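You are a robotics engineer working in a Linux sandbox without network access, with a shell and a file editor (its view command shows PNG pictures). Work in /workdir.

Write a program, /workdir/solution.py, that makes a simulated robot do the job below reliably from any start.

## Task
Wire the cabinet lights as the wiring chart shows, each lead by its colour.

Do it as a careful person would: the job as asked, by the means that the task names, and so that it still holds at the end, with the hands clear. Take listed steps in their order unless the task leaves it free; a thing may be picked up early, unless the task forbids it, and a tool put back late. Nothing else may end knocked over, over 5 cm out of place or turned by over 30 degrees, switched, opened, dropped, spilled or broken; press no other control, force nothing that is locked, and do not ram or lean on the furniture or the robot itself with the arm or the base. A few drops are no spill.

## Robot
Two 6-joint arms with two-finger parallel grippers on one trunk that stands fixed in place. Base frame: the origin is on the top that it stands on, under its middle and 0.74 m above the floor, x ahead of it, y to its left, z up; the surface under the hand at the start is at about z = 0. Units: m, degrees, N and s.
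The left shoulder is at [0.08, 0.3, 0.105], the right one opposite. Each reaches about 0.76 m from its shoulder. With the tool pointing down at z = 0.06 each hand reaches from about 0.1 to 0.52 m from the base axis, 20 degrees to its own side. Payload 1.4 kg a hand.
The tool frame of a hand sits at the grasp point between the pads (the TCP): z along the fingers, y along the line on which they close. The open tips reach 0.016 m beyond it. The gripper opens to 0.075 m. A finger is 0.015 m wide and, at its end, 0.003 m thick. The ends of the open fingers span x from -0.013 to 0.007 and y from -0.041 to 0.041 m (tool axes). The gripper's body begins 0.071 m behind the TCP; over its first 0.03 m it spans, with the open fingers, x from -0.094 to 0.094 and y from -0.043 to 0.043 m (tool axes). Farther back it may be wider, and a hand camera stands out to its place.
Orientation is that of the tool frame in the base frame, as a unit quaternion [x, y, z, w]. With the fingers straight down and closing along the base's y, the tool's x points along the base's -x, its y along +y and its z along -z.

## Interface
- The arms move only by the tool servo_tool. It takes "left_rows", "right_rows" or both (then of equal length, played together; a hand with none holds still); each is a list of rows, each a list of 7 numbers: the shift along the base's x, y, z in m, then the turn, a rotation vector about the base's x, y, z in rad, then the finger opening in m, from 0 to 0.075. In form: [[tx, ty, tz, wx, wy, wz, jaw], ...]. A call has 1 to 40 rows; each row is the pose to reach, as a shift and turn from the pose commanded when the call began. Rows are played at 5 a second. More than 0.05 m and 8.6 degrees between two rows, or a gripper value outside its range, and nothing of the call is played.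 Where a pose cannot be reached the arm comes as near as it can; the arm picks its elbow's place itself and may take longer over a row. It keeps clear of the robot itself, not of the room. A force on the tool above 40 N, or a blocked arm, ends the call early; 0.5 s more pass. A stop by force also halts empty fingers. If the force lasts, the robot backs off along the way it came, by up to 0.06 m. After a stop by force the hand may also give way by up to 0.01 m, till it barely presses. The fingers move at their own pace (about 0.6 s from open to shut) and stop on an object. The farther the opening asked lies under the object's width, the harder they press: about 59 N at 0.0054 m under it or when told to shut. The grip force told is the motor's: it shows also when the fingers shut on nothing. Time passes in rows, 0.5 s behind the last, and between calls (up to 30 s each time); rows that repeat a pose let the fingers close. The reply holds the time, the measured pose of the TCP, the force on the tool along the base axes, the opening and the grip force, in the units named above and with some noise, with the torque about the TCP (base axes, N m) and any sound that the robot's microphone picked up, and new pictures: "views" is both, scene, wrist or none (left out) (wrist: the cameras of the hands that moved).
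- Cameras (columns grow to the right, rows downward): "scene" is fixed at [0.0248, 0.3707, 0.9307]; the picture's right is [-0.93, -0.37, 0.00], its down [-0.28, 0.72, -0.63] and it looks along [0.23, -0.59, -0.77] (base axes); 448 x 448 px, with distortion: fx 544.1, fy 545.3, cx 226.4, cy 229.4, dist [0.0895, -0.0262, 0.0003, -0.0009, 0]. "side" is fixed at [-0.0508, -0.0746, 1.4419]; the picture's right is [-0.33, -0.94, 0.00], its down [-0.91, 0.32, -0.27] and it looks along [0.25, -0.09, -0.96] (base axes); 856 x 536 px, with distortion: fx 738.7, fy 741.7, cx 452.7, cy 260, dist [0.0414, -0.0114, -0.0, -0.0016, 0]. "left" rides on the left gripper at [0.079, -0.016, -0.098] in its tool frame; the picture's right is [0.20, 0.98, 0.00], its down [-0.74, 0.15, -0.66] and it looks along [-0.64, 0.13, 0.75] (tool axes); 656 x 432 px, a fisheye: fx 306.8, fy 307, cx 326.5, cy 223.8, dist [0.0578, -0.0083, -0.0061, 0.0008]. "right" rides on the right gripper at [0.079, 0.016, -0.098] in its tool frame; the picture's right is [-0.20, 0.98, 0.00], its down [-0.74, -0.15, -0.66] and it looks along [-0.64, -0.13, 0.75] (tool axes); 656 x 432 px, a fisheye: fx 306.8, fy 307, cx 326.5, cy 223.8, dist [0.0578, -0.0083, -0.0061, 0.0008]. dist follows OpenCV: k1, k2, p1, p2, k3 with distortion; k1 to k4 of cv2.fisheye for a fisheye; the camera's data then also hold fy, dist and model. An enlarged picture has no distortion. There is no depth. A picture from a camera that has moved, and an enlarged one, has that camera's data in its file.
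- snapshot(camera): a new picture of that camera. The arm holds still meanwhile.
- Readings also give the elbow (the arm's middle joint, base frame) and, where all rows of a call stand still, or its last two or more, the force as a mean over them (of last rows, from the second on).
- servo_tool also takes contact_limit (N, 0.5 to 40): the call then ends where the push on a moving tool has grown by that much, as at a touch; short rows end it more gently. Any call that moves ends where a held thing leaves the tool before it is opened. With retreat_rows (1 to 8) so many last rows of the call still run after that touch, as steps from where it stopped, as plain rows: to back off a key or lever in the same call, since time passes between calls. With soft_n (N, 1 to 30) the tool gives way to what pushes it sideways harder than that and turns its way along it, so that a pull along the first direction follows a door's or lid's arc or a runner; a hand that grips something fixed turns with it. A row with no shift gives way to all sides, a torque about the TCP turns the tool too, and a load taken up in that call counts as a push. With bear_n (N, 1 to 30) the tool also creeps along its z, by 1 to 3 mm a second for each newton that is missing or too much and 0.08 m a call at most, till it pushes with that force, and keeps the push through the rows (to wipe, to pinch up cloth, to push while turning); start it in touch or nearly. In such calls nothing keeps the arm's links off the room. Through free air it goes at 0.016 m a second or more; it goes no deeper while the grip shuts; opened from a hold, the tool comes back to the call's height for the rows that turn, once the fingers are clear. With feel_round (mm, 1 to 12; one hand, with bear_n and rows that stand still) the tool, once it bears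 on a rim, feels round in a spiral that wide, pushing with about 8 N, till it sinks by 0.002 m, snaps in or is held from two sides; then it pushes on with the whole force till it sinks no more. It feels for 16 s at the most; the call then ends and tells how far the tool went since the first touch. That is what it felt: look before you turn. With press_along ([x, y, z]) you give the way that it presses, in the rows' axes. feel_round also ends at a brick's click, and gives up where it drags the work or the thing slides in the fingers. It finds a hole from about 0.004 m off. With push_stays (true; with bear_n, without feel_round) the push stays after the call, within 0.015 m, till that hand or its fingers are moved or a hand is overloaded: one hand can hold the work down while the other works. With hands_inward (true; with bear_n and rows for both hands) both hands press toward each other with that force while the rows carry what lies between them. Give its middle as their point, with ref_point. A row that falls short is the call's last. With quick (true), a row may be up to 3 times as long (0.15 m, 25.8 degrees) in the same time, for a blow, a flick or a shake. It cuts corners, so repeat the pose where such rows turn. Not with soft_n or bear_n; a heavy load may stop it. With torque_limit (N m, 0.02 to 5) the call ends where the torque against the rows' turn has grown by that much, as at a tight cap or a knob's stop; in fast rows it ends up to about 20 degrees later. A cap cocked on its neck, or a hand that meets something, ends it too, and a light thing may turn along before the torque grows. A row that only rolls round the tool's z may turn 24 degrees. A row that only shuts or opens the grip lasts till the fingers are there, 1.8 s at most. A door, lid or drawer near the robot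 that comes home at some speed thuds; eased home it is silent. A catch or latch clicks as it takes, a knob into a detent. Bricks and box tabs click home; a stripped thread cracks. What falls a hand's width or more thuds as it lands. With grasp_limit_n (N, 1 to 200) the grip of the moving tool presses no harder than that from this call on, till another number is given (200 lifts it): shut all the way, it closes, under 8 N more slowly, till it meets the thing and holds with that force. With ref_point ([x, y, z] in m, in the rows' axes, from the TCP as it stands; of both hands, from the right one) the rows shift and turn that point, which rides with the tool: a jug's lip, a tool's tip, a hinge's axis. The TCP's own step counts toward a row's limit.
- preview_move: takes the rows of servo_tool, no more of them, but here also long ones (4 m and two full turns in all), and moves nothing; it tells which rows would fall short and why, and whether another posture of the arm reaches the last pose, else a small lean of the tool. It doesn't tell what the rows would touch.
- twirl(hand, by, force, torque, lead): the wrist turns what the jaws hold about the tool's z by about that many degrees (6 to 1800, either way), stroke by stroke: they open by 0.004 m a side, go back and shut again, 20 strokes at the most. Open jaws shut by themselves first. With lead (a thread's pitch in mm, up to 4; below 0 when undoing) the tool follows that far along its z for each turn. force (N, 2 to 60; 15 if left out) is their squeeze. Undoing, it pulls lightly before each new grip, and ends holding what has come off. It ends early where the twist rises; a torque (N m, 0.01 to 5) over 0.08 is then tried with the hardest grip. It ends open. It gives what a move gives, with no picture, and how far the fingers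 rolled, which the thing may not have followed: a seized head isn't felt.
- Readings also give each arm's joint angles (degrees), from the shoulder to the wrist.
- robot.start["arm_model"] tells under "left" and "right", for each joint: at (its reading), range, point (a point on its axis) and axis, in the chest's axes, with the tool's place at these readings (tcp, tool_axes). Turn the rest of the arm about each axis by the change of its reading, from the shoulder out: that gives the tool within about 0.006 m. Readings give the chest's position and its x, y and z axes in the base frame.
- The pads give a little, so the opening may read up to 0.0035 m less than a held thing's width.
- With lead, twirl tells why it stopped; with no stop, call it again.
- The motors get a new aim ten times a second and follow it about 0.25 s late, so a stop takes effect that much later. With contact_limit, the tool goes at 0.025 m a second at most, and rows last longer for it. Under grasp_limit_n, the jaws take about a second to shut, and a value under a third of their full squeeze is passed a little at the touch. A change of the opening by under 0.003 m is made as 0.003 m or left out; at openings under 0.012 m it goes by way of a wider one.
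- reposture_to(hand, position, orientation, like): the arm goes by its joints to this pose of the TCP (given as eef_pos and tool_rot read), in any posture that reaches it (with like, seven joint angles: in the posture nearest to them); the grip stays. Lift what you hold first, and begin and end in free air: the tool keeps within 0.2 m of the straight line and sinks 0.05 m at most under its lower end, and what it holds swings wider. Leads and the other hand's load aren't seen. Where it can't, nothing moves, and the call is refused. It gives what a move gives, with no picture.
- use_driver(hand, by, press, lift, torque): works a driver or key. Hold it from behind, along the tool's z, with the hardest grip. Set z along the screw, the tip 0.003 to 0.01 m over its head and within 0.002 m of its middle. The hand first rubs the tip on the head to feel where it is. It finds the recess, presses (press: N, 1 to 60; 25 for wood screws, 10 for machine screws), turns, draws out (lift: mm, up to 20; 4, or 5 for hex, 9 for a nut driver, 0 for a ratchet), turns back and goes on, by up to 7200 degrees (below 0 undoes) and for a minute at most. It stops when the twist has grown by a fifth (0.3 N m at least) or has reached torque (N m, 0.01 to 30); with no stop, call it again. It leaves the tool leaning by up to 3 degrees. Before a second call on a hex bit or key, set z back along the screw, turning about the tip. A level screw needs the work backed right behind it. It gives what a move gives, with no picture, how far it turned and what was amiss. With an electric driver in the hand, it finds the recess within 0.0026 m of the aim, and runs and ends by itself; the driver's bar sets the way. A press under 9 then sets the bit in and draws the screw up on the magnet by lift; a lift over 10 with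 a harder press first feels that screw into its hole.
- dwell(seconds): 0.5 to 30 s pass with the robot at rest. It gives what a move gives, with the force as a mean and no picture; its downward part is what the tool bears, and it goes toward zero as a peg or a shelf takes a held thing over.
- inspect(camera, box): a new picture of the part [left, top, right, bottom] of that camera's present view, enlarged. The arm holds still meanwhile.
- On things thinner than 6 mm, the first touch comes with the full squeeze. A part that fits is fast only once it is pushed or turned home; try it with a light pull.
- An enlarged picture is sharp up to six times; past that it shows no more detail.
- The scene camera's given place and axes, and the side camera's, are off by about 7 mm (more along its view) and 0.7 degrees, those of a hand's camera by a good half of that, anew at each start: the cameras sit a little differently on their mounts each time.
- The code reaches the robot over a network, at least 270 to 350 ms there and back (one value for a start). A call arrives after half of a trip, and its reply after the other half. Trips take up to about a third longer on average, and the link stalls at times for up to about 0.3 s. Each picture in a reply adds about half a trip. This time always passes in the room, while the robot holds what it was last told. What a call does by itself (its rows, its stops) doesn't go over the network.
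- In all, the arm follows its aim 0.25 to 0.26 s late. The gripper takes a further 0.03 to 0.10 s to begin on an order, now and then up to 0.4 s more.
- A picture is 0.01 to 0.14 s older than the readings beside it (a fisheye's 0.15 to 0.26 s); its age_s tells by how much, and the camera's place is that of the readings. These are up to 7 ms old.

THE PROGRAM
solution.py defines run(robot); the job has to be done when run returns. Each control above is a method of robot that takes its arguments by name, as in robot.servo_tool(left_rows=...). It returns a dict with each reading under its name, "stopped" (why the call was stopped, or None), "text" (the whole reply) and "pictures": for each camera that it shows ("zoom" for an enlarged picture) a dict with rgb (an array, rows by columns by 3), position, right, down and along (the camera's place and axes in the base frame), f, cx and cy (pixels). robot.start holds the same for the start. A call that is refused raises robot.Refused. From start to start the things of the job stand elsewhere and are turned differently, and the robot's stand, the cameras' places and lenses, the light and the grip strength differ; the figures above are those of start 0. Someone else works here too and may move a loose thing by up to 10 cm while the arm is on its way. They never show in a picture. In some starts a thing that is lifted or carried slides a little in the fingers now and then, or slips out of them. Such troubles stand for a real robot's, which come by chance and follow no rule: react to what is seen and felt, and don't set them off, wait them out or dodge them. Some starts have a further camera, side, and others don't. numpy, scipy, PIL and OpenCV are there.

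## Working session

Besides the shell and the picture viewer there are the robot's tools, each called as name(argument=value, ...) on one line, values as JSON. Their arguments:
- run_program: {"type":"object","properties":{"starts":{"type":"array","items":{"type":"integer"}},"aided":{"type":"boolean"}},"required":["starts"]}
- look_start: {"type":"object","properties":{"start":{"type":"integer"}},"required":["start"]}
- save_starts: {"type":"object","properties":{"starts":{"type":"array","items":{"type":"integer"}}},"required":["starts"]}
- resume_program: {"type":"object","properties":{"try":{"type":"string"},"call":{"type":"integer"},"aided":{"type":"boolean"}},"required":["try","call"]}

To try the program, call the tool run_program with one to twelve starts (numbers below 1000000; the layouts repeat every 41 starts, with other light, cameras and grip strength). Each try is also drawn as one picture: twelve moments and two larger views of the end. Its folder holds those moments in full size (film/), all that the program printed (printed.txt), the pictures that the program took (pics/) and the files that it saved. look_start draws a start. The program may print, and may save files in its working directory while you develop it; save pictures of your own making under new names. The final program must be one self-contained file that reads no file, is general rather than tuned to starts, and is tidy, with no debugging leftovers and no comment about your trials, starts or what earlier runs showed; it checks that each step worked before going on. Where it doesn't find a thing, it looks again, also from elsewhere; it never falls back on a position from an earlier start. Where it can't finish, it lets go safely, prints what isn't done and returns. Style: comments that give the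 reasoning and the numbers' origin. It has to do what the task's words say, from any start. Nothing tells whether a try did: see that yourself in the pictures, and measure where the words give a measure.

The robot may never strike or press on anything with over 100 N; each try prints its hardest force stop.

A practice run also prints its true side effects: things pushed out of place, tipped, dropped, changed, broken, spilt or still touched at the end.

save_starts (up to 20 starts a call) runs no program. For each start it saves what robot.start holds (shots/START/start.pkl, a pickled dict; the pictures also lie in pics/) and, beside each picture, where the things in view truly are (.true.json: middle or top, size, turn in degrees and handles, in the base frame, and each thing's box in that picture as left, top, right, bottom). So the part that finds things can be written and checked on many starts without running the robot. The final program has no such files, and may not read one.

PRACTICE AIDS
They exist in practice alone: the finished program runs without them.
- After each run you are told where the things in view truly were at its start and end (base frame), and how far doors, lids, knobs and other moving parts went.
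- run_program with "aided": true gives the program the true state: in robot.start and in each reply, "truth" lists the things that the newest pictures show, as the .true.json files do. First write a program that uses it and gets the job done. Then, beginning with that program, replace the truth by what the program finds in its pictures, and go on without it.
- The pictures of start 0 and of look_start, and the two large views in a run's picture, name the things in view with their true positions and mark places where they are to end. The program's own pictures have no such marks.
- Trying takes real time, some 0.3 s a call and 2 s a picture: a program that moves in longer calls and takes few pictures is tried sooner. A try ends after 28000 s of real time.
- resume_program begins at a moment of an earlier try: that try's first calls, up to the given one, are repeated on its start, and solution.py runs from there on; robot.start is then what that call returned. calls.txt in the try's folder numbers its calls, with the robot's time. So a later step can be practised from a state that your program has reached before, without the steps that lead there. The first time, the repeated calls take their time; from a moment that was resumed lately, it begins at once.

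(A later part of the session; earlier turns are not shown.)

```bash
cd /workdir; cat parts/p3_rail.py; cat dev/build.sh dev/dbg.py dev/e4.py dev/e5.py dev/e6.py dev/t7.py
```

```text
# ---------------------------------------------------------------------------
# The rail
# ---------------------------------------------------------------------------
# Its frame: the origin is on the table under the middle of the row of sockets, x goes into the
# sockets, y to the left, z up. The sizes (mm) come from fitting this model to hand pictures of it.

BOARD_FRONT, BOARD_BACK, BOARD_END, BOARD_TOP = 2.3, 100.4, 430, 15.2
UNIT_TOP, SOCKET_HEIGHT, SOCKET_RADIUS = 43.3, 29.5, 2.8
# left end, right end, depth, rounding, finish
UNITS = [(410, 340.2, 70.5, 2.3, "metal"), (300, 150, 56, 3.3, "white"), (109.4, 9.6, 56, 3.3, "dark"),
         (-30.4, -229.6, 56.2, 2.3, "metal"), (-270, -399.5, 56.2, 2.3, "metal")]
DIFFUSERS = [(-38.2, -221.8), (-277.8, -391.9)]  # the bars' white strips: x from 24 to 50.2
SOCKETS = {"SPOT IN": 375, "DRIVER A": 264.5, "DRIVER B": 184.4, "DIMMER IN": 85.5, "DIMMER OUT": 33.6,
           "LONG BAR IN": -60.3, "LONG BAR LINK": -200, "SHORT BAR IN": -335}
# How lightness and blueness rise on crossing an outline outward.
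CONTRASTS = {"board": (-0.5, 1.0), "metal": (1.0, -1.0), "dark": (1.0, 0.0), "bright": (-1.0, 0.0)}


def socket_place(name):
    return np.array([0, SOCKETS[name], SOCKET_HEIGHT]) * MM


class RailModel:
    """Points on the edges of the rail that can show as outlines."""

    def __init__(self):
        rows = []

        def edge(start, end, faces, kind, rounding=0.0, gap=5.0):
            start, end = np.array(start, float), np.array(end, float)
            count = max(2, round(np.linalg.norm(end - start) / gap))
            for share in (np.arange(count) + 0.5) / count:
                rows.append([*(start + share * (end - start)), *unit(end - start), *faces[0], *faces[1],
                             rounding, *CONTRASTS[kind]])

        def circle(middle, radius, axis, count, kind):
            for angle in np.arange(count) * 2 * np.pi / count:
                out = rot(axis * angle) @ Y
                rows.append([*(middle + radius * out), *np.cross(axis, out), *out, *out, 0, *CONTRASTS[kind]])

        front, back, end, top = BOARD_FRONT, BOARD_BACK, BOARD_END, BOARD_TOP
        edge((front, end, 0), (front, -end, 0), (-X, -Z), "board", gap=7)
        edge((back, end, top), (back, -end, top), (X, Z), "board", gap=10)
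        for side in (1, -1):
            edge((front, side * end, top), (back, side * end, top), (side * Y, Z), "board")
            edge((front, side * end, 0), (back, side * end, 0), (side * Y, -Z), "board")
            edge((front, side * end, 0), (front, side * end, top), (side * Y, -X), "board", gap=3)
        for left, right, depth, r, finish in UNITS:
            if finish == "white":  # too like the board to give an outline
                continue
            left, right, near, far, low, high = left - r, right + r, 0.7 + r, depth - r, 15.7 + r, UNIT_TOP - r
            edge((near, left, low), (near, right, low), (-X, -Z), finish, r)
            edge((far, left, high), (far, right, high), (X, Z), finish, r)
            for y, out in ((left, Y), (right, -Y)):
                edge((near, y, low), (near, y, high), (out, -X), finish, r, gap=3)
                edge((far, y, low), (far, y, high), (out, X), finish, r)
                edge((near, y, high), (far, y, high), (out, Z), finish, r)
                edge((near, y, low), (far, y, low), (out, -Z), finish, r)
        for left, right in DIFFUSERS:
            for x, out in ((24, -X), (50.2, X)):
                edge((x, left, 44.6), (x, right, 44.6), (out, out), "bright")
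            for y, out in ((left, Y), (right, -Y)):
                edge((24, y, 44.6), (50.2, y, 44.6), (out, out), "bright", gap=4)
        circle(np.array([44.1, SOCKETS["SPOT IN"], 44.6]), 21.1, Z, 28, "bright")  # the spot's lens
        for y in SOCKETS.values():
            circle(np.array([0, y, SOCKET_HEIGHT]), SOCKET_RADIUS, X, 12, "dark")
        rows = np.array(rows)
        self.points, self.along = rows[:, :3] * MM, rows[:, 3:6]
        self.faces, self.rounding, self.contrast = (rows[:, 6:9], rows[:, 9:12]), rows[:, 12:13] * MM, rows[:, 13:]

    def outline(self, picture):
        """The outline points that the picture should show: places, directions, outward normals, contrasts."""
        eye = picture.pose.t
        out = unit(np.cross(self.along, self.points - eye))
        out *= np.sign(dot(out, self.faces[0] + self.faces[1]))[:, None]
        points = self.points + self.rounding * out
        shown = (dot(out, self.faces[0]) > -0.02) & (dot(out, self.faces[1]) > -0.02)
        shown &= (np.linalg.norm(points - eye, axis=1) < 0.45) & picture.sees(picture.project(points))
        for left, right, depth, _, _ in UNITS:  # hidden behind a unit, taken a little smaller for its rounding
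            box = np.array([[1.8, right + 1.3, BOARD_TOP], [depth - 1.3, left - 1.3, UNIT_TOP - 1.3]]) * MM
            cuts = (box[:, None] - points) / (eye - points + 1e-12)
            enter, leave = cuts.min(0).max(1), cuts.max(0).min(1)
            shown &= ~((leave > enter) & (enter > 0.03))
        return points[shown], self.along[shown], out[shown], self.contrast[shown]


RAIL = RailModel()
EDGE_FULL = 0.15  # a rise of the logarithm over 1.5 px that counts as a clear edge


def pixel_motion(picture, points, pivot):
    """How the points' pixels move as the camera shifts and turns about the pivot: n x 2 x 6."""
    pixels = picture.project(points)
    steps = [-1e-5 * axis for axis in np.eye(3)] + [-1e-5 * np.cross(axis, points - pivot) for axis in np.eye(3)]
    return np.stack([(picture.project(points + step) - pixels) / 1e-5 for step in steps], -1)


def rail_guesses(picture, pivot, prior, random):
    """A few camera corrections that lay the rail's outline on edges, searched over the prior's whole range."""
    points, along, out, contrast = RAIL.outline(picture)
    if len(points) < 30:
        return []
    pixels, _, normal = normals(picture, points, along, out)
    motion = pixel_motion(picture, points, pivot)
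    root = np.linalg.cholesky(prior)
    reach = np.median(np.linalg.norm(motion @ root, axis=(1, 2)))
    guesses, width = np.zeros((1, 6)), 1.3
    for blur in [b for b in (7, 4.5, 3, 2) if b < reach]:
        trials = guesses[random.integers(len(guesses), size=2500)] + width * random.normal(size=(2500, 6))
        moved = (pixels + np.einsum("nij,kj->kni", motion @ root, trials)).astype(np.float32)
        rise = 0
        for channel, image in enumerate((picture.light, picture.blue)):
            smooth = cv2.GaussianBlur(image, (0, 0), blur)
            for axis in (0, 1):
                slope = cv2.Sobel(smooth, cv2.CV_32F, 1 - axis, axis, scale=blur / 8) * picture.usable
                rise = rise + cv2.remap(slope, moved, None, cv2.INTER_NEAREST) * contrast[:, channel] * normal[:, axis]
        score = np.tanh(rise / 0.2).sum(1) - 0.5 * dot(trials, trials)
        guesses, width = trials[np.argsort(-score)[:40]], min(0.6 * width, blur / reach)
    return [root @ guess for guess in guesses[:40:10]]


def settle_on_rail(pictures, start, pivot, prior, step, reaches):
    """Refines a camera correction on the nearest edges; gives it, its spread and the outline's agreement."""
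    stiffness = np.linalg.inv(prior)
    for reach in reaches:
        rows, misses, weights, expected = [], [], [], 0
        for picture in pictures:
            picture.pose = start.moved(step, pivot)
            points, along, out, contrast = RAIL.outline(picture)
            if not len(points):
                continue
            pixels, tangent, normal = normals(picture, points, along, out)
            scale = 1 if picture.fisheye else 2  # an enlarged picture's edges are wider
            offsets = np.arange(-reach * scale, reach * scale + 0.1, 0.5)
            offset, height = peaks(contrast[:, :1] * slopes(picture.light, pixels, tangent, normal, offsets)
                                   + contrast[:, 1:] * slopes(picture.blue, pixels, tangent, normal, offsets), offsets)
            rows.append(np.einsum("ni,nij->nj", normal, pixel_motion(picture, points, pivot)) / scale)
            misses.append(offset / scale)
            weights.append(np.where(height > 0.25 * EDGE_FULL, np.minimum(height / EDGE_FULL, 1), 0))
            expected += len(points)
        if expected < 30:
            return step, prior, 0.0
        rows, misses, weights = map(np.concatenate, (rows, misses, weights))
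        change, noise = np.zeros(6), max(0.3 * reach, 0.6)
        for _ in range(6):
            trust = weights / (noise ** 2 + 3 * (misses - rows @ change) ** 2)
            information = rows.T @ (rows * trust[:, None]) + stiffness
            change = np.linalg.solve(information, rows.T @ (trust * misses) - stiffness @ step)
        step = step + change
    agreement = (weights * (np.abs(misses - rows @ change) < 0.8)).sum() / expected
    return step, np.linalg.inv(information), agreement


def fit_rail(pictures, start, pivot, prior):
    """The correction of the camera's pose that the rail in its pictures asks for; the wide one is first."""
    for picture in pictures:
        picture.pose = start
    guesses = rail_guesses(pictures[0], pivot, prior, np.random.default_rng(0))
    fits = [settle_on_rail(pictures[:1], start, pivot, prior, guess, (6, 4, 3, 2))
            for guess in [np.zeros(6)] + [guess for guess in guesses if guess.any()]]
    step = max(fits, key=lambda fit: fit[2] - 0.002 * fit[0] @ np.linalg.solve(prior, fit[0]))[0]
    return settle_on_rail(pictures, start, pivot, prior, step, (3, 2, 1.5))


def mat_blueness(picture):
    """The mat is the one large blue thing; this is its blueness under the camera's colour cast."""
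    blue = picture.blue[(picture.usable > 0) & (picture.blue > 0.1)]
    return float(np.median(blue)) if len(blue) > 500 else 0.4


def search_rail(pictures):
    """The rail's rough x, y and turn in the base frame, from pictures placed in that frame, best first.

    The pictures are laid flat at the units' half height and matched, at every turn, with a pale
    board that has a dark dimmer on it and mat before it and at its ends.
    """
    cell = 5 * MM
    xs, ys = np.arange(0.0, 0.9, cell), np.arange(-0.9, 0.9, cell)
    ground = np.stack(np.broadcast_arrays(xs[:, None], ys[None], 0.03), -1)
    mat, pale, dark = np.zeros((3, len(xs), len(ys)), np.float32)
    for picture in pictures:
        pixels = picture.project(ground)
        seen = picture.sees(pixels) & (np.linalg.norm(ground - picture.pose.t, axis=-1) < 0.5)
        level = mat_blueness(picture)
        blue = sample(picture.blue, pixels) - level
        light = sample(picture.light, pixels) - np.median(picture.light[picture.blue > level - 0.1])
        plain = seen & (blue < -0.2) & (blue > -0.8)
        mat += seen * np.where(blue > -0.2, 1, -1)
        pale += seen * np.where(plain & (light > -0.5), 1, -1)
        dark += seen * np.where(plain & (light < -0.5), 1, -0.3)
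    found = []
    offsets = np.stack(np.broadcast_arrays(np.arange(-95, 96)[:, None], np.arange(-95, 96)[None], 0), -1) * cell
    for turn in np.arange(-60, 61, 3) * DEG:
        x, y = np.moveaxis(offsets @ rot(Z * turn) / MM, -1, 0)[:2]
        dimmer = (x > 0) & (x < 60) & (y > UNITS[2][1]) & (y < UNITS[2][0])
        board = (x > 0) & (x < BOARD_BACK) & (np.abs(y) < BOARD_END)
        around = (x > -50) & (x < BOARD_BACK) & (np.abs(y) < BOARD_END + 40) & ~board
        score = sum(cv2.filter2D(layer, -1, weight.astype(np.float32), borderType=cv2.BORDER_CONSTANT)
                    for layer, weight in ((mat, around), (pale, 0.5 * (board & ~dimmer)), (dark, 2.0 * dimmer)))
        i, j = np.unravel_index(score.argmax(), score.shape)
        found.append((score[i, j], xs[i], ys[j], turn))
    return [np.array(place[1:]) for place in sorted(found, reverse=True)]

#!/bin/bash
cd /workdir; cat parts/p*.py > dev/S.py; cat dev/S.py dev/dbg.py "$@" > solution.py

import pickle, time
class Logger:
    def __init__(s,robot):
        s._r=robot; s.start=robot.start; s.Refused=robot.Refused; s.log=[('start',{},dict(robot.start))]; s.truth=robot.start.get('truth'); s.n=0
    def __getattr__(s,name):
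        def f(**k):
            o=getattr(s._r,name)(**k); s.n+=1; s.log.append((name,k,dict(o))); s.truth=o.get('truth',s.truth); return o
        return f
    def save(s): pickle.dump(s.log,open('log.pkl','wb'))
def mm(v): return np.round(np.asarray(v)*1000,1)
def dg(v): return np.round(np.asarray(v)/DEG,1)
class Replay(Logger):
    """answers the first n calls from an earlier log, then goes live"""
    def __init__(s,robot,run,n):
        s.old=pickle.load(open(f'/workdir/runs/{run}/log.pkl','rb'))[:n+1]
        s._r=robot; s.start=s.old[0][2]; s.Refused=robot.Refused; s.log=[s.old[0]]; s.truth=s.start.get('truth'); s.n=0
    def __getattr__(s,name):
        def f(**k):
            s.n+=1
            if s.n<len(s.old):
                assert s.old[s.n][0]==name,(s.n,name,s.old[s.n][0]); o=s.old[s.n][2]
            else: o=getattr(s._r,name)(**k)
            s.log.append((name,k,dict(o))); s.truth=o.get('truth',s.truth); return o
        return f
def brief(o,h):
    return ' | '.join(l for l in o['text'].split('\n') if not l.startswith(('chest','left' if h=='right' else 'right',h+'_joint',h+'_elbow',h+' joints',h+'_tool_rot')))
def run(robot):
    robot=Logger(robot)
    try: run2(robot)
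    finally: robot.save()
def run2(robot):
    C=Calibration(robot.start); arms={h:Arm(robot,C,h) for h in HANDS}
    ps={h:Picture(robot.start['pictures'][h]) for h in HANDS}
    for h in HANDS: blank_out_hand(ps[h],arms[h].read,0.075,0.04)
    C.state[:3]=search_rail(list(ps.values()))[0]
    for h in HANDS: print(arms[h].locate([ps[h]]),arms[h].agreement)
    a=arms['right']
    def look(z=None):
        ps=[a.take()]+([a.take(*z)] if z else []); ok=a.locate(ps); print('look',robot.n,ok,round(a.agreement,2),round(a.surprise,1),mm(a.play[:3]),dg(a.play[3:]),mm(a.pose().t)); return ps
    a.move(Pose([-0.17,0.0,0.14],tool_axes(0,0)))
    print(C.learn_fingertips('right',a.take(FINGER_TIP,220),a.opening)); look()
    a.move(Pose([-0.06,0.0,0.06],tool_axes(0,22*DEG))); look()
    t=[t for t in robot.start['truth'] if t['name']=='red plug'][0]
    hd=(t['yaw']+90)*DEG-C.state[2]; c=C.rail().inverse()(t['centre']); d=rot(Z*hd)@X
    face=c+13*MM*d
    R=tool_axes(hd,22*DEG); corner=face-22*MM*d; corner[2]=0.001
    G=Pose(corner-R@FINGER_TIP,R)
    a.jaw=0.036
    a.move(G.shifted(Z*0.03)); look((np.array([-5,0,25])*MM,200))
    a.move(G.shifted(Z*0.005),pace=0.01); a.settle(G,0.001); print(a.force); look((np.array([-5,0,10])*MM,130))
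    o=a.set_jaw(0.0); print(o['text'][o['text'].index('right_eef'):][:330])
    look((np.array([-5,0,10])*MM,110))
    a.move(G.shifted(Z*0.04),pace=0.015); look((np.array([-5,0,10])*MM,110)); print(a.opening)
    inh=G.inverse()(np.r_[face[:2],0.006]); R=tool_axes(0,22*DEG); s=socket_place('LONG BAR LINK')
    T=Pose(s-R@inh-X*0.02,R)
    a.move(T.shifted(-X*0.02+Z*0.01),T,pace=0.02); a.settle(T,0.001); look((np.array([-10,0,10])*MM,110))
    T=T.shifted(X*0.006); a.settle(T,0.001); look((np.array([-10,0,10])*MM,110))
    pickle.dump(C.state,open('C.pkl','wb'))
def run(robot):
    robot=Replay(robot,'007_start0',31)
    try: run2(robot)
    finally: robot.save()
def run2(robot):
    C=Calibration(robot.start); arms={h:Arm(robot,C,h) for h in HANDS}
    ps={h:Picture(robot.start['pictures'][h]) for h in HANDS}
    for h in HANDS: blank_out_hand(ps[h],arms[h].read,0.075,0.04)
    C.state[:3]=search_rail(list(ps.values()))[0]
    for h in HANDS: print(arms[h].locate([ps[h]]),arms[h].agreement)
    a=arms['right']
    def look(z=None):
        ps=[a.take()]+([a.take(*z)] if z else []); ok=a.locate(ps); robot.n>30 and print('look',robot.n,ok,round(a.agreement,2),round(a.surprise,1),mm(a.play[:3]),dg(a.play[3:]),mm(a.pose().t)); return ps
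    a.move(Pose([-0.17,0.0,0.14],tool_axes(0,0)))
    print(C.learn_fingertips('right',a.take(FINGER_TIP,220),a.opening)); look()
    a.move(Pose([-0.06,0.0,0.06],tool_axes(0,22*DEG))); look()
    t=[t for t in robot.start['truth'] if t['name']=='red plug'][0]
    hd=(t['yaw']+90)*DEG-C.state[2]; c=C.rail().inverse()(t['centre']); d=rot(Z*hd)@X
    face=c+13*MM*d
    R=tool_axes(hd,22*DEG); corner=face-22*MM*d; corner[2]=0.001
    G=Pose(corner-R@FINGER_TIP,R)
    a.jaw=0.036
    a.move(G.shifted(Z*0.03)); look((np.array([-5,0,25])*MM,200))
    a.move(G.shifted(Z*0.005),pace=0.01); a.settle(G,0.001); print(a.force); look((np.array([-5,0,10])*MM,130))
    o=a.set_jaw(0.0); print(o['text'][o['text'].index('right_eef'):][:330])
    look((np.array([-5,0,10])*MM,110))
    a.move(G.shifted(Z*0.04),pace=0.015); look((np.array([-5,0,10])*MM,110)); print(a.opening)
    inh=G.inverse()(np.r_[face[:2],0.006]); R=tool_axes(0,22*DEG); s=socket_place('LONG BAR LINK')
    T=Pose(s-R@inh-X*0.02,R)
    a.move(T.shifted(-X*0.02+Z*0.01),T,pace=0.02); a.settle(T,0.001); look((np.array([-10,0,10])*MM,110))
    T=T.shifted(X*0.006); a.settle(T,0.001); look((np.array([-10,0,10])*MM,110))
    ax=[float(v) for v in C.rail().R[:,0]]
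    o=a.play_rows([np.zeros(6)]*3,bear_n=20,press_along=ax,feel_round=4); print(brief(o,'right')); print(o.keys())
    look((np.array([-10,0,10])*MM,110)); print([t for t in robot.truth if t['name']=='red plug'])
    o=a.set_jaw(0.03); print(brief(o,'right'))
    look((np.array([-10,0,10])*MM,110))
    a.move(a.pose().shifted(Z*0.04-X*0.02)); look((np.array([-10,0,50])*MM,150))
def run(robot):
    robot=Replay(robot,'008_start0',34)
    try: run2(robot)
    finally: robot.save()
def run2(robot):
    C=Calibration(robot.start); arms={h:Arm(robot,C,h) for h in HANDS}
    ps={h:Picture(robot.start['pictures'][h]) for h in HANDS}
    for h in HANDS: blank_out_hand(ps[h],arms[h].read,0.075,0.04)
    C.state[:3]=search_rail(list(ps.values()))[0]
    for h in HANDS: print(arms[h].locate([ps[h]]),arms[h].agreement)
    a=arms['right']
    def look(z=None):
        ps=[a.take()]+([a.take(*z)] if z else []); ok=a.locate(ps); robot.n>33 and print('look',robot.n,ok,round(a.agreement,2),round(a.surprise,1),mm(a.play[:3]),dg(a.play[3:]),mm(a.pose().t)); return ps
    a.move(Pose([-0.17,0.0,0.14],tool_axes(0,0)))
    print(C.learn_fingertips('right',a.take(FINGER_TIP,220),a.opening)); look()
    a.move(Pose([-0.06,0.0,0.06],tool_axes(0,22*DEG))); look()
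    t=[t for t in robot.start['truth'] if t['name']=='red plug'][0]
    hd=(t['yaw']+90)*DEG-C.state[2]; c=C.rail().inverse()(t['centre']); d=rot(Z*hd)@X
    face=c+13*MM*d
    R=tool_axes(hd,22*DEG); corner=face-22*MM*d; corner[2]=0.001
    G=Pose(corner-R@FINGER_TIP,R)
    a.jaw=0.036
    a.move(G.shifted(Z*0.03)); look((np.array([-5,0,25])*MM,200))
    a.move(G.shifted(Z*0.005),pace=0.01); a.settle(G,0.001); print(a.force); look((np.array([-5,0,10])*MM,130))
    o=a.set_jaw(0.0); 
    look((np.array([-5,0,10])*MM,110))
    a.move(G.shifted(Z*0.04),pace=0.015); look((np.array([-5,0,10])*MM,110)); print(a.opening)
    inh=G.inverse()(np.r_[face[:2],0.006]); R=tool_axes(0,22*DEG); s=socket_place('LONG BAR LINK')
    T=Pose(s-R@inh-X*0.02,R)
    a.move(T.shifted(-X*0.02+Z*0.01),T,pace=0.02); a.settle(T,0.001); look((np.array([-10,0,10])*MM,110))
    T=T.shifted(X*0.006); a.settle(T,0.001); look((np.array([-10,0,10])*MM,110))
    ax=[float(v) for v in C.rail().R[:,0]]
    o=a.play_rows([np.zeros(6)]*3,bear_n=20,press_along=ax,feel_round=4); print(brief(o,'right'))
    look((np.array([-10,0,10])*MM,110)); print([t for t in robot.truth if t['name']=='red plug'])
    for f in (15,22,30):
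        o=a.play_rows([np.zeros(6)]*8,bear_n=f,press_along=ax); print(f,brief(o,'right')[:500],[(t['centre'],t['tilt']) for t in robot.truth if t['name']=='red plug'][:1])
    look((np.array([-10,0,10])*MM,110)); print([t for t in robot.truth if t['name']=='red plug'])
    o=a.set_jaw(0.03); print(brief(o,'right'))
    look((np.array([-10,0,10])*MM,110))
    a.move(a.pose().shifted(Z*0.04-X*0.02)); look((np.array([-10,0,50])*MM,150))
from S import *
import pickle,sys
np.set_printoptions(suppress=True,linewidth=200)
for run,n0 in (('009_start0',29),('010_start0',28)):
    L=pickle.load(open(f'runs/{run}/log.pkl','rb')); ch=Chain(L[0][2],'right')
    for i,(n,k,o) in enumerate(L):
        if i<n0 or n!='servo_tool' or (run[2]=='9' and i not in(35,38,39,40,41,42,43)): continue
        p=read_pose(o,'right'); q=np.array(o['right_joint angles'])[Chain.JOINTS]; J=ch.forward(q*DEG)[2]
        F=np.r_[o['right_wrist_force'],o['right_wrist_torque']]
        print(i,k.get('bear_n'),(np.array(k['right_rows'][-1][:3])*1000).round(1),(p.t*1000).round(1),'lean',round(np.arcsin(p.R[0,2])/DEG,1),'hd',round(heading_of(p)/DEG,1),q,F[:3],'tau',(J.T@F).round(2))
    print(J.round(3))
```

View /workdir/start0/pics/000_side.png

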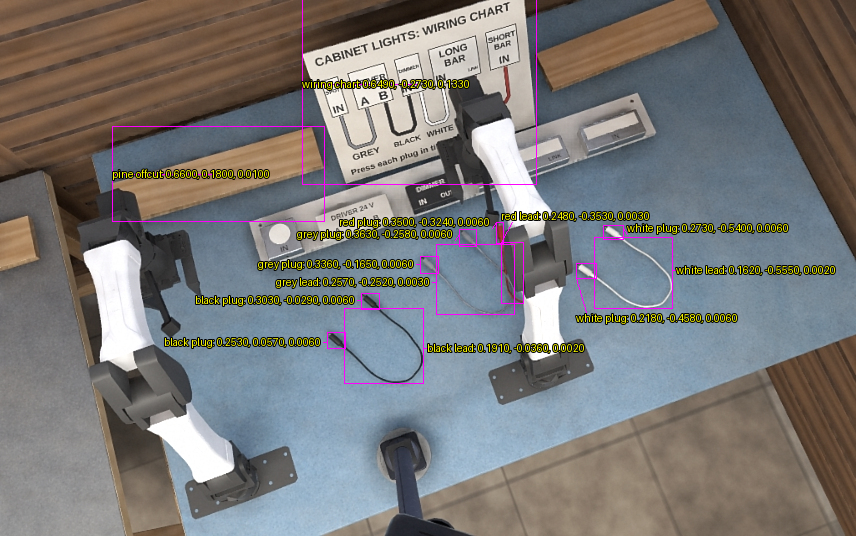

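```bash
cd /workdir; ls runs/010_start0 runs/010_start0/pics; cat runs/010_start0/printed.txt | cut -c1-900; cat runs/010_start0/calls.txt | tail -20 | cut -c1-250; PYTHONPATH=dev python dev/t7.py; python - <<'E'
import pickle
L=pickle.load(open('/workdir/runs/010_start0/log.pkl','rb'))
print(L[0][2]['arm_model']['right'])
for t in L[0][2]['truth']: print(t)
E
```

```text
runs/010_start0:
calls.txt
film
film.png
log.pkl
pics
printed.txt
solution.py

runs/010_start0/pics:
043_zoom.json
043_zoom.png
048_right.json
048_right.png
049_zoom.json
049_zoom.png
052_right.json
052_right.png
053_zoom.json
053_zoom.png
055_right.json
055_right.png
056_zoom.json
056_zoom.png
True 0.8133120059911232
True 0.9089386212920385
True
[-1.4  0.5 -0.3]
0.0106
time: 47.2 | right_eef_pos: [0.4192, -0.4779, 0.0471] | right_wrist_force: [-1.9, 0.4, 0.2] | right_mean force: [-11.64, 0.5, 3.54] | right_wrist_torque: [0.02, 0.06, 0.0] | right_grip_width: 0.0106 | right_grasp_force: 59.0 | the right tool went since the first touch: [0.0086, 0.0008, 0.0031] | stopped in row 3 (right hand): it sank and bears again, or is held from two sides; the commanded pose is now the measured one
look 34 True 0.77 6.8 [-1.  -0.5 -0.5] [ 0.  -0.2 -0.3] [ -17.2 -199.    45.1]
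[{'name': 'red plug', 'centre': [0.423, -0.479, 0.031], 'size': [0.012, 0.012, 0.046], 'yaw': -92.0, 'tilt': 87, 'foot_top_z': [0.024, 0.039]}, {'name': 'red plug', 'centre': [0.358, -0.444, 0.006], 'size': [0.012, 0.012, 0.046], 'yaw': -73.0, 'tilt': 90, 'foot_top_z': [-0.001, 0.014]}]
15 time: 53.7 | right_eef_pos: [0.4231, -0.4773, 0.0501] | right_wrist_force: [-15.3, 0.9, -0.1] | right_mean force: [-10.66, 0.37, -0.78] | right_wrist_torque: [-0.02, -0.04, 0.03] | right_grip_width: 0.0106 | right_grasp_force: 59.0 [([0.423, -0.479, 0.034], 79)]
22 time: 56.3 | right_eef_pos: [0.4278, -0.4769, 0.0535] | right_wrist_force: [-25.8, -0.6, -6.7] | right_mean force: [-19.91, -0.08, -2.87] | right_wrist_torque: [-0.1, 0.16, 0.03] | right_grip_width: 0.0106 | right_grasp_force: 58.8 [([0.423, -0.479, 0.036], 71)]
30 time: 57.9 | right_eef_pos: [0.4318, -0.4744, 0.0565] | right_wrist_force: [0.9, -0.6, 4.7] | right_mean force: [-28.02, 0.2, -6.65] | right_wrist_torque: [-0.56, -1.51, -0.03] | right_grip_width: 0.0 | right_grasp_force: 45.4 | stops so far: 1, the hardest at 93 N | stopped in row 5 (right hand): the force on the tool passed its limit at 93 N (the readings are from after the stop); the commanded pose is now the measured one [([0.42, -0.478, 0.028], 94)]
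look 39 True 0.87 29.2 [-0.3  0.5 -0.6] [ 0.2 -0.6 -1.3] [  -6.  -194.2   52.4]
[{'name': 'red plug', 'centre': [0.42, -0.478, 0.028], 'size': [0.012, 0.012, 0.046], 'yaw': -94.0, 'tilt': 94, 'foot_top_z': [0.02, 0.036]}, {'name': 'red plug', 'centre': [0.359, -0.445, 0.006], 'size': [0.012, 0.012, 0.046], 'yaw': -72.0, 'tilt': 90, 'foot_top_z': [-0.001, 0.014]}]
time: 60.6 | right_eef_pos: [0.4288, -0.4788, 0.0565] | right_wrist_force: [1.4, -2.3, 2.8] | right_mean force: [2.88, -1.78, 3.59] | right_wrist_torque: [0.08, 0.0, -0.04] | right_grip_width: 0.0298 | right_grasp_force: 0.0 | stops so far: 1, the hardest at 93 N
look 42 True 0.85 5.1 [-0.6 -0.7 -0.5] [-0.1 -0.3 -0.1] [  -7.3 -200.3   52.4]
look 45 True 0.87 3.3 [-0.5 -0.5 -0.4] [-0.1 -0.3 -0.1] [  -7.4 -200.3   52.4]
26 31.6 s snapshot
27 32.2 s inspect
28 33.7 s servo_tool
29 34.8 s servo_tool
30 35.2 s snapshot
31 35.8 s inspect
32 47.2 s servo_tool
33 47.5 s snapshot
34 48.1 s inspect
35 53.7 s servo_tool
36 56.3 s servo_tool
37 57.9 s servo_tool
38 58.2 s snapshot
39 58.8 s inspect
40 60.6 s servo_tool
41 61.0 s snapshot
42 61.6 s inspect
43 63.0 s servo_tool
44 63.5 s snapshot
45 64.1 s inspect
{'at': [0.19, 24.82, 0.0, 72.87, 81.87, 89.66, 0.75], 'range': [[-148.0, 173.0], [-88.0, 118.0], [0.0, 0.0], [2.0, 175.0], [-88.0, 88.0], [2.0, 178.0], [-118.0, 118.0]], 'point': [[0.06, -0.3, -0.0409], [0.08, -0.2999, 0.0], [0.08, -0.2999, 0.0], [0.1908, -0.2995, 0.2396], [0.4416, -0.2987, 0.2663], [0.4817, -0.2986, 0.1926], [0.4425, -0.2985, 0.157]], 'axis': [[0.0, 0.0, 1.0], [-0.0033, 1.0, 0.0], [0.0, 0.0, 0.0], [-0.0033, 1.0, 0.0], [-0.0033, 1.0, 0.0], [-1.0, -0.0033, -0.0077], [0.0076, 0.006, -1.0]], 'slides': [False, False, False, False, False, False, False], 'tcp': [0.3995, -0.2973, 0.0257], 'tool_axes': [[-0.9999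, 0.0097, -0.0076], [0.0096, 0.9999, 0.0061], [0.0076, 0.006, -1.0]]}
{'name': 'grey lead', 'centre': [0.257, -0.252, 0.003], 'corners': [[0.317, -0.174, 0.006], [0.199, -0.249, 0.002], [0.228, -0.307, 0.004], [0.344, -0.266, 0.006]], 'top_z': 0.006}
{'name': 'grey plug', 'centre': [0.336, -0.165, 0.006], 'size': [0.012, 0.012, 0.046], 'yaw': -64.0, 'tilt': 90, 'foot_top_z': [0.0, 0.012]}
{'name': 'grey plug', 'centre': [0.363, -0.258, 0.006], 'size': [0.012, 0.012, 0.046], 'yaw': -67.0, 'tilt': 90, 'foot_top_z': [-0.001, 0.013]}
{'name': 'black lead', 'centre': [0.191, -0.036, 0.002], 'corners': [[0.235, 0.047, 0.006], [0.134, -0.032, 0.002], [0.165, -0.091, 0.002], [0.285, -0.04, 0.006]], 'top_z': 0.006}
{'name': 'black plug', 'centre': [0.253, 0.057, 0.006], 'size': [0.012, 0.012, 0.046], 'yaw': -60.0, 'tilt': 90, 'foot_top_z': [0.0, 0.013]}
{'name': 'black plug', 'centre': [0.303, -0.029, 0.006], 'size': [0.012, 0.012, 0.046], 'yaw': -60.0, 'tilt': 90, 'foot_top_z': [0.0, 0.013]}
{'name': 'white lead', 'centre': [0.162, -0.555, 0.002], 'corners': [[0.2, -0.469, 0.006], [0.105, -0.555, 0.002], [0.136, -0.61, 0.002], [0.256, -0.552, 0.006]], 'top_z': 0.006}
{'name': 'white plug', 'centre': [0.218, -0.458, 0.006], 'size': [0.012, 0.012, 0.046], 'yaw': -56.0, 'tilt': 90, 'foot_top_z': [0.0, 0.013]}
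{'name': 'white plug', 'centre': [0.273, -0.54, 0.006], 'size': [0.012, 0.012, 0.046], 'yaw': -56.0, 'tilt': 90, 'foot_top_z': [0.0, 0.013]}
{'name': 'red lead', 'centre': [0.248, -0.353, 0.003], 'corners': [[0.212, -0.302, 0.006], [0.195, -0.375, 0.002], [0.322, -0.419, 0.006], [0.33, -0.319, 0.006]], 'top_z': 0.006}
{'name': 'red plug', 'centre': [0.35, -0.324, 0.006], 'size': [0.012, 0.012, 0.046], 'yaw': -104.0, 'tilt': 90, 'foot_top_z': [-0.001, 0.013]}
{'name': 'red plug', 'centre': [0.342, -0.425, 0.006], 'size': [0.012, 0.012, 0.046], 'yaw': -106.0, 'tilt': 90, 'foot_top_z': [0.0, 0.013]}
{'name': 'wiring chart', 'centre': [0.649, -0.273, 0.133], 'size': [0.42, 0.193, 0.265], 'yaw': -91.0, 'tilt': 0, 'foot_top_z': [0.0, 0.265]}
{'name': 'pine offcut', 'centre': [0.66, 0.18, 0.01], 'size': [0.42, 0.09, 0.019], 'yaw': -92.0, 'tilt': 0, 'foot_top_z': [0.0, 0.019]}Traceback (most recent call last):
  File "/workdir/dev/t7.py", line 1, in <module>
    from S import *
  File "/workdir/dev/S.py", line 2, in <module>
    import cv2
ModuleNotFoundError: No module named 'cv2'
```

```bash
cd /workdir; echo $PYTHONPATH; which python; python dev/t7.py; nproc; free -g; python -c "import mujoco" 
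```

```text
/bin/python
35 None [2. 0. 0.] [ 399.9 -479.1   41.9] lean 21.1 hd 1.4 [-28.3  17.5 103.4  39.8  81.5 -28.6] [-3.6  1.4  0.1] tau [-0.17  0.23  1.2   0.94  0.05  0.08]
38 None [2. 0. 0.] [ 407.2 -479.4   42.5] lean 21.4 hd 1.7 [-27.8  18.5 101.9  39.8  81.6 -28.4] [-2.9  1.7 -0.3] tau [ 0.13  0.34  1.16  0.84 -0.09  0.04]
39 None [2. 0. 0.] [ 409.  -479.2   42.8] lean 21.5 hd 1.7 [-27.7  18.7 101.6  39.8  81.6 -28.3] [-3.7  1.4 -1.1] tau [-0.11  0.65  1.54  0.99  0.05  0.02]
40 None [2. 0. 0.] [ 409.5 -479.1   42.5] lean 21.1 hd 1.4 [-27.6  19.1 101.1  40.1  81.8 -28.1] [-5.4  1.5  0.3] tau [-0.37  0.18  1.57  1.26  0.11  0.02]
41 None [2. 0. 0.] [ 410.1 -478.9   43. ] lean 20.6 hd 1.5 [-27.4  19.5 100.4  40.9  82.1 -27.9] [-6.4  1.4  1. ] tau [-0.61 -0.08  1.58  1.38  0.25  0.02]
42 None [2. 0. 0.] [ 410.3 -478.8   43. ] lean 20.3 hd 1.4 [-27.4  19.8  99.9  41.4  82.2 -27.9] [-5.7  1.   2. ] tau [-0.62 -0.5   1.05  1.15  0.21  0.01]
43 None [2. 0. 0.] [ 410.6 -478.7   43.1] lean 19.7 hd 1.4 [-27.2  20.2  99.2  42.1  82.5 -27.7] [-6.2  2.2  3.4] tau [-0.29 -0.97  0.95  1.34  0.08  0.05]
[[ 0.179 -0.055 -0.275 -0.215 -0.076 -0.001]
 [ 0.351  0.028  0.141  0.11  -0.149  0.044]
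 [-0.    -0.374 -0.283 -0.04  -0.001 -0.002]
 [ 0.     0.457  0.457  0.457 -0.843  0.339]
 [ 0.     0.889  0.889  0.889  0.433 -0.028]
 [ 1.     0.    -0.    -0.    -0.317 -0.94 ]]
28 None [ 6.2 -3.1  0. ] [ 399.4 -480.2   44.5] lean 21.4 hd 1.1 [-28.6  17.1 103.4  39.8  81.4 -28.6] [-3.3  2.4 -0.5] tau [ 0.21  0.47  1.46  1.04 -0.11  0.13]
29 None [-0.6 -0.4 -1.7] [ 399.1 -480.6   43.3] lean 21.2 hd 1.1 [-28.6  17.2 103.4  39.8  81.4 -28.6] [-0.5  0.3  2. ] tau [ 0.03 -0.61 -0.31  0.13  0.   -0.  ]
32 20 [0. 0. 0.] [ 419.2 -477.9   47.1] lean 8.2 hd 0.3 [-24.3  31.2  81.7  58.9  88.5 -24.7] [-1.9  0.4  0.2] tau [-0.19  0.1   0.55  0.53  0.08  0.02]
35 15 [0. 0. 0.] [ 423.1 -477.3   50.1] lean 0.7 hd 0.9 [-22.7  38.8  69.4  70.1  91.8 -23.7] [-15.3   0.9  -0.1] tau [-2.35  0.78  3.74  3.43  0.85  0.02]
36 22 [0. 0. 0.] [ 427.8 -476.9   53.5] lean -7.0 hd 1.0 [-21.5  49.   52.9  83.9  94.5 -22.3] [-25.8  -0.6  -6.7] tau [-4.75  3.93  6.72  5.22  1.53 -0.02]
37 30 [0. 0. 0.] [ 431.8 -474.4   56.5] lean -8.3 hd -4.4 [-22.2  53.9  43.6  90.3  92.9 -17.5] [ 0.9 -0.6  4.7] tau [-0.1  -3.49 -2.66 -1.51  0.08  0.08]
40 None [0. 0. 0.] [ 428.8 -478.8   56.5] lean -9.9 hd 0.1 [-21.2  53.5  44.9  89.8  96.1 -20.7] [ 1.4 -2.3  2.8] tau [-0.64 -1.16 -0.91 -0.25  0.29 -0.08]
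43 None [-23.6  -4.9  39.5] [ 428.8 -478.8   56.5] lean -9.9 hd 0.1 [-21.2  53.4  45.   89.8  96.1 -20.7] [ 1.6 -2.4  2.4] tau [-0.64 -1.08 -0.95 -0.4   0.31 -0.07]
[[ 0.179 -0.045 -0.192 -0.214 -0.055 -0.   ]
 [ 0.369  0.018  0.074  0.083 -0.154  0.044]
 [-0.    -0.388 -0.177  0.075  0.033 -0.002]
 [ 0.     0.362  0.362  0.362 -0.923 -0.171]
 [ 0.     0.932  0.932  0.932  0.358 -0.048]
 [ 1.     0.    -0.    -0.     0.143 -0.984]]
2
               total        used        free      shared  buff/cache   available
Mem:               3           0           3           0           0           3
Swap:              0           0           0
```

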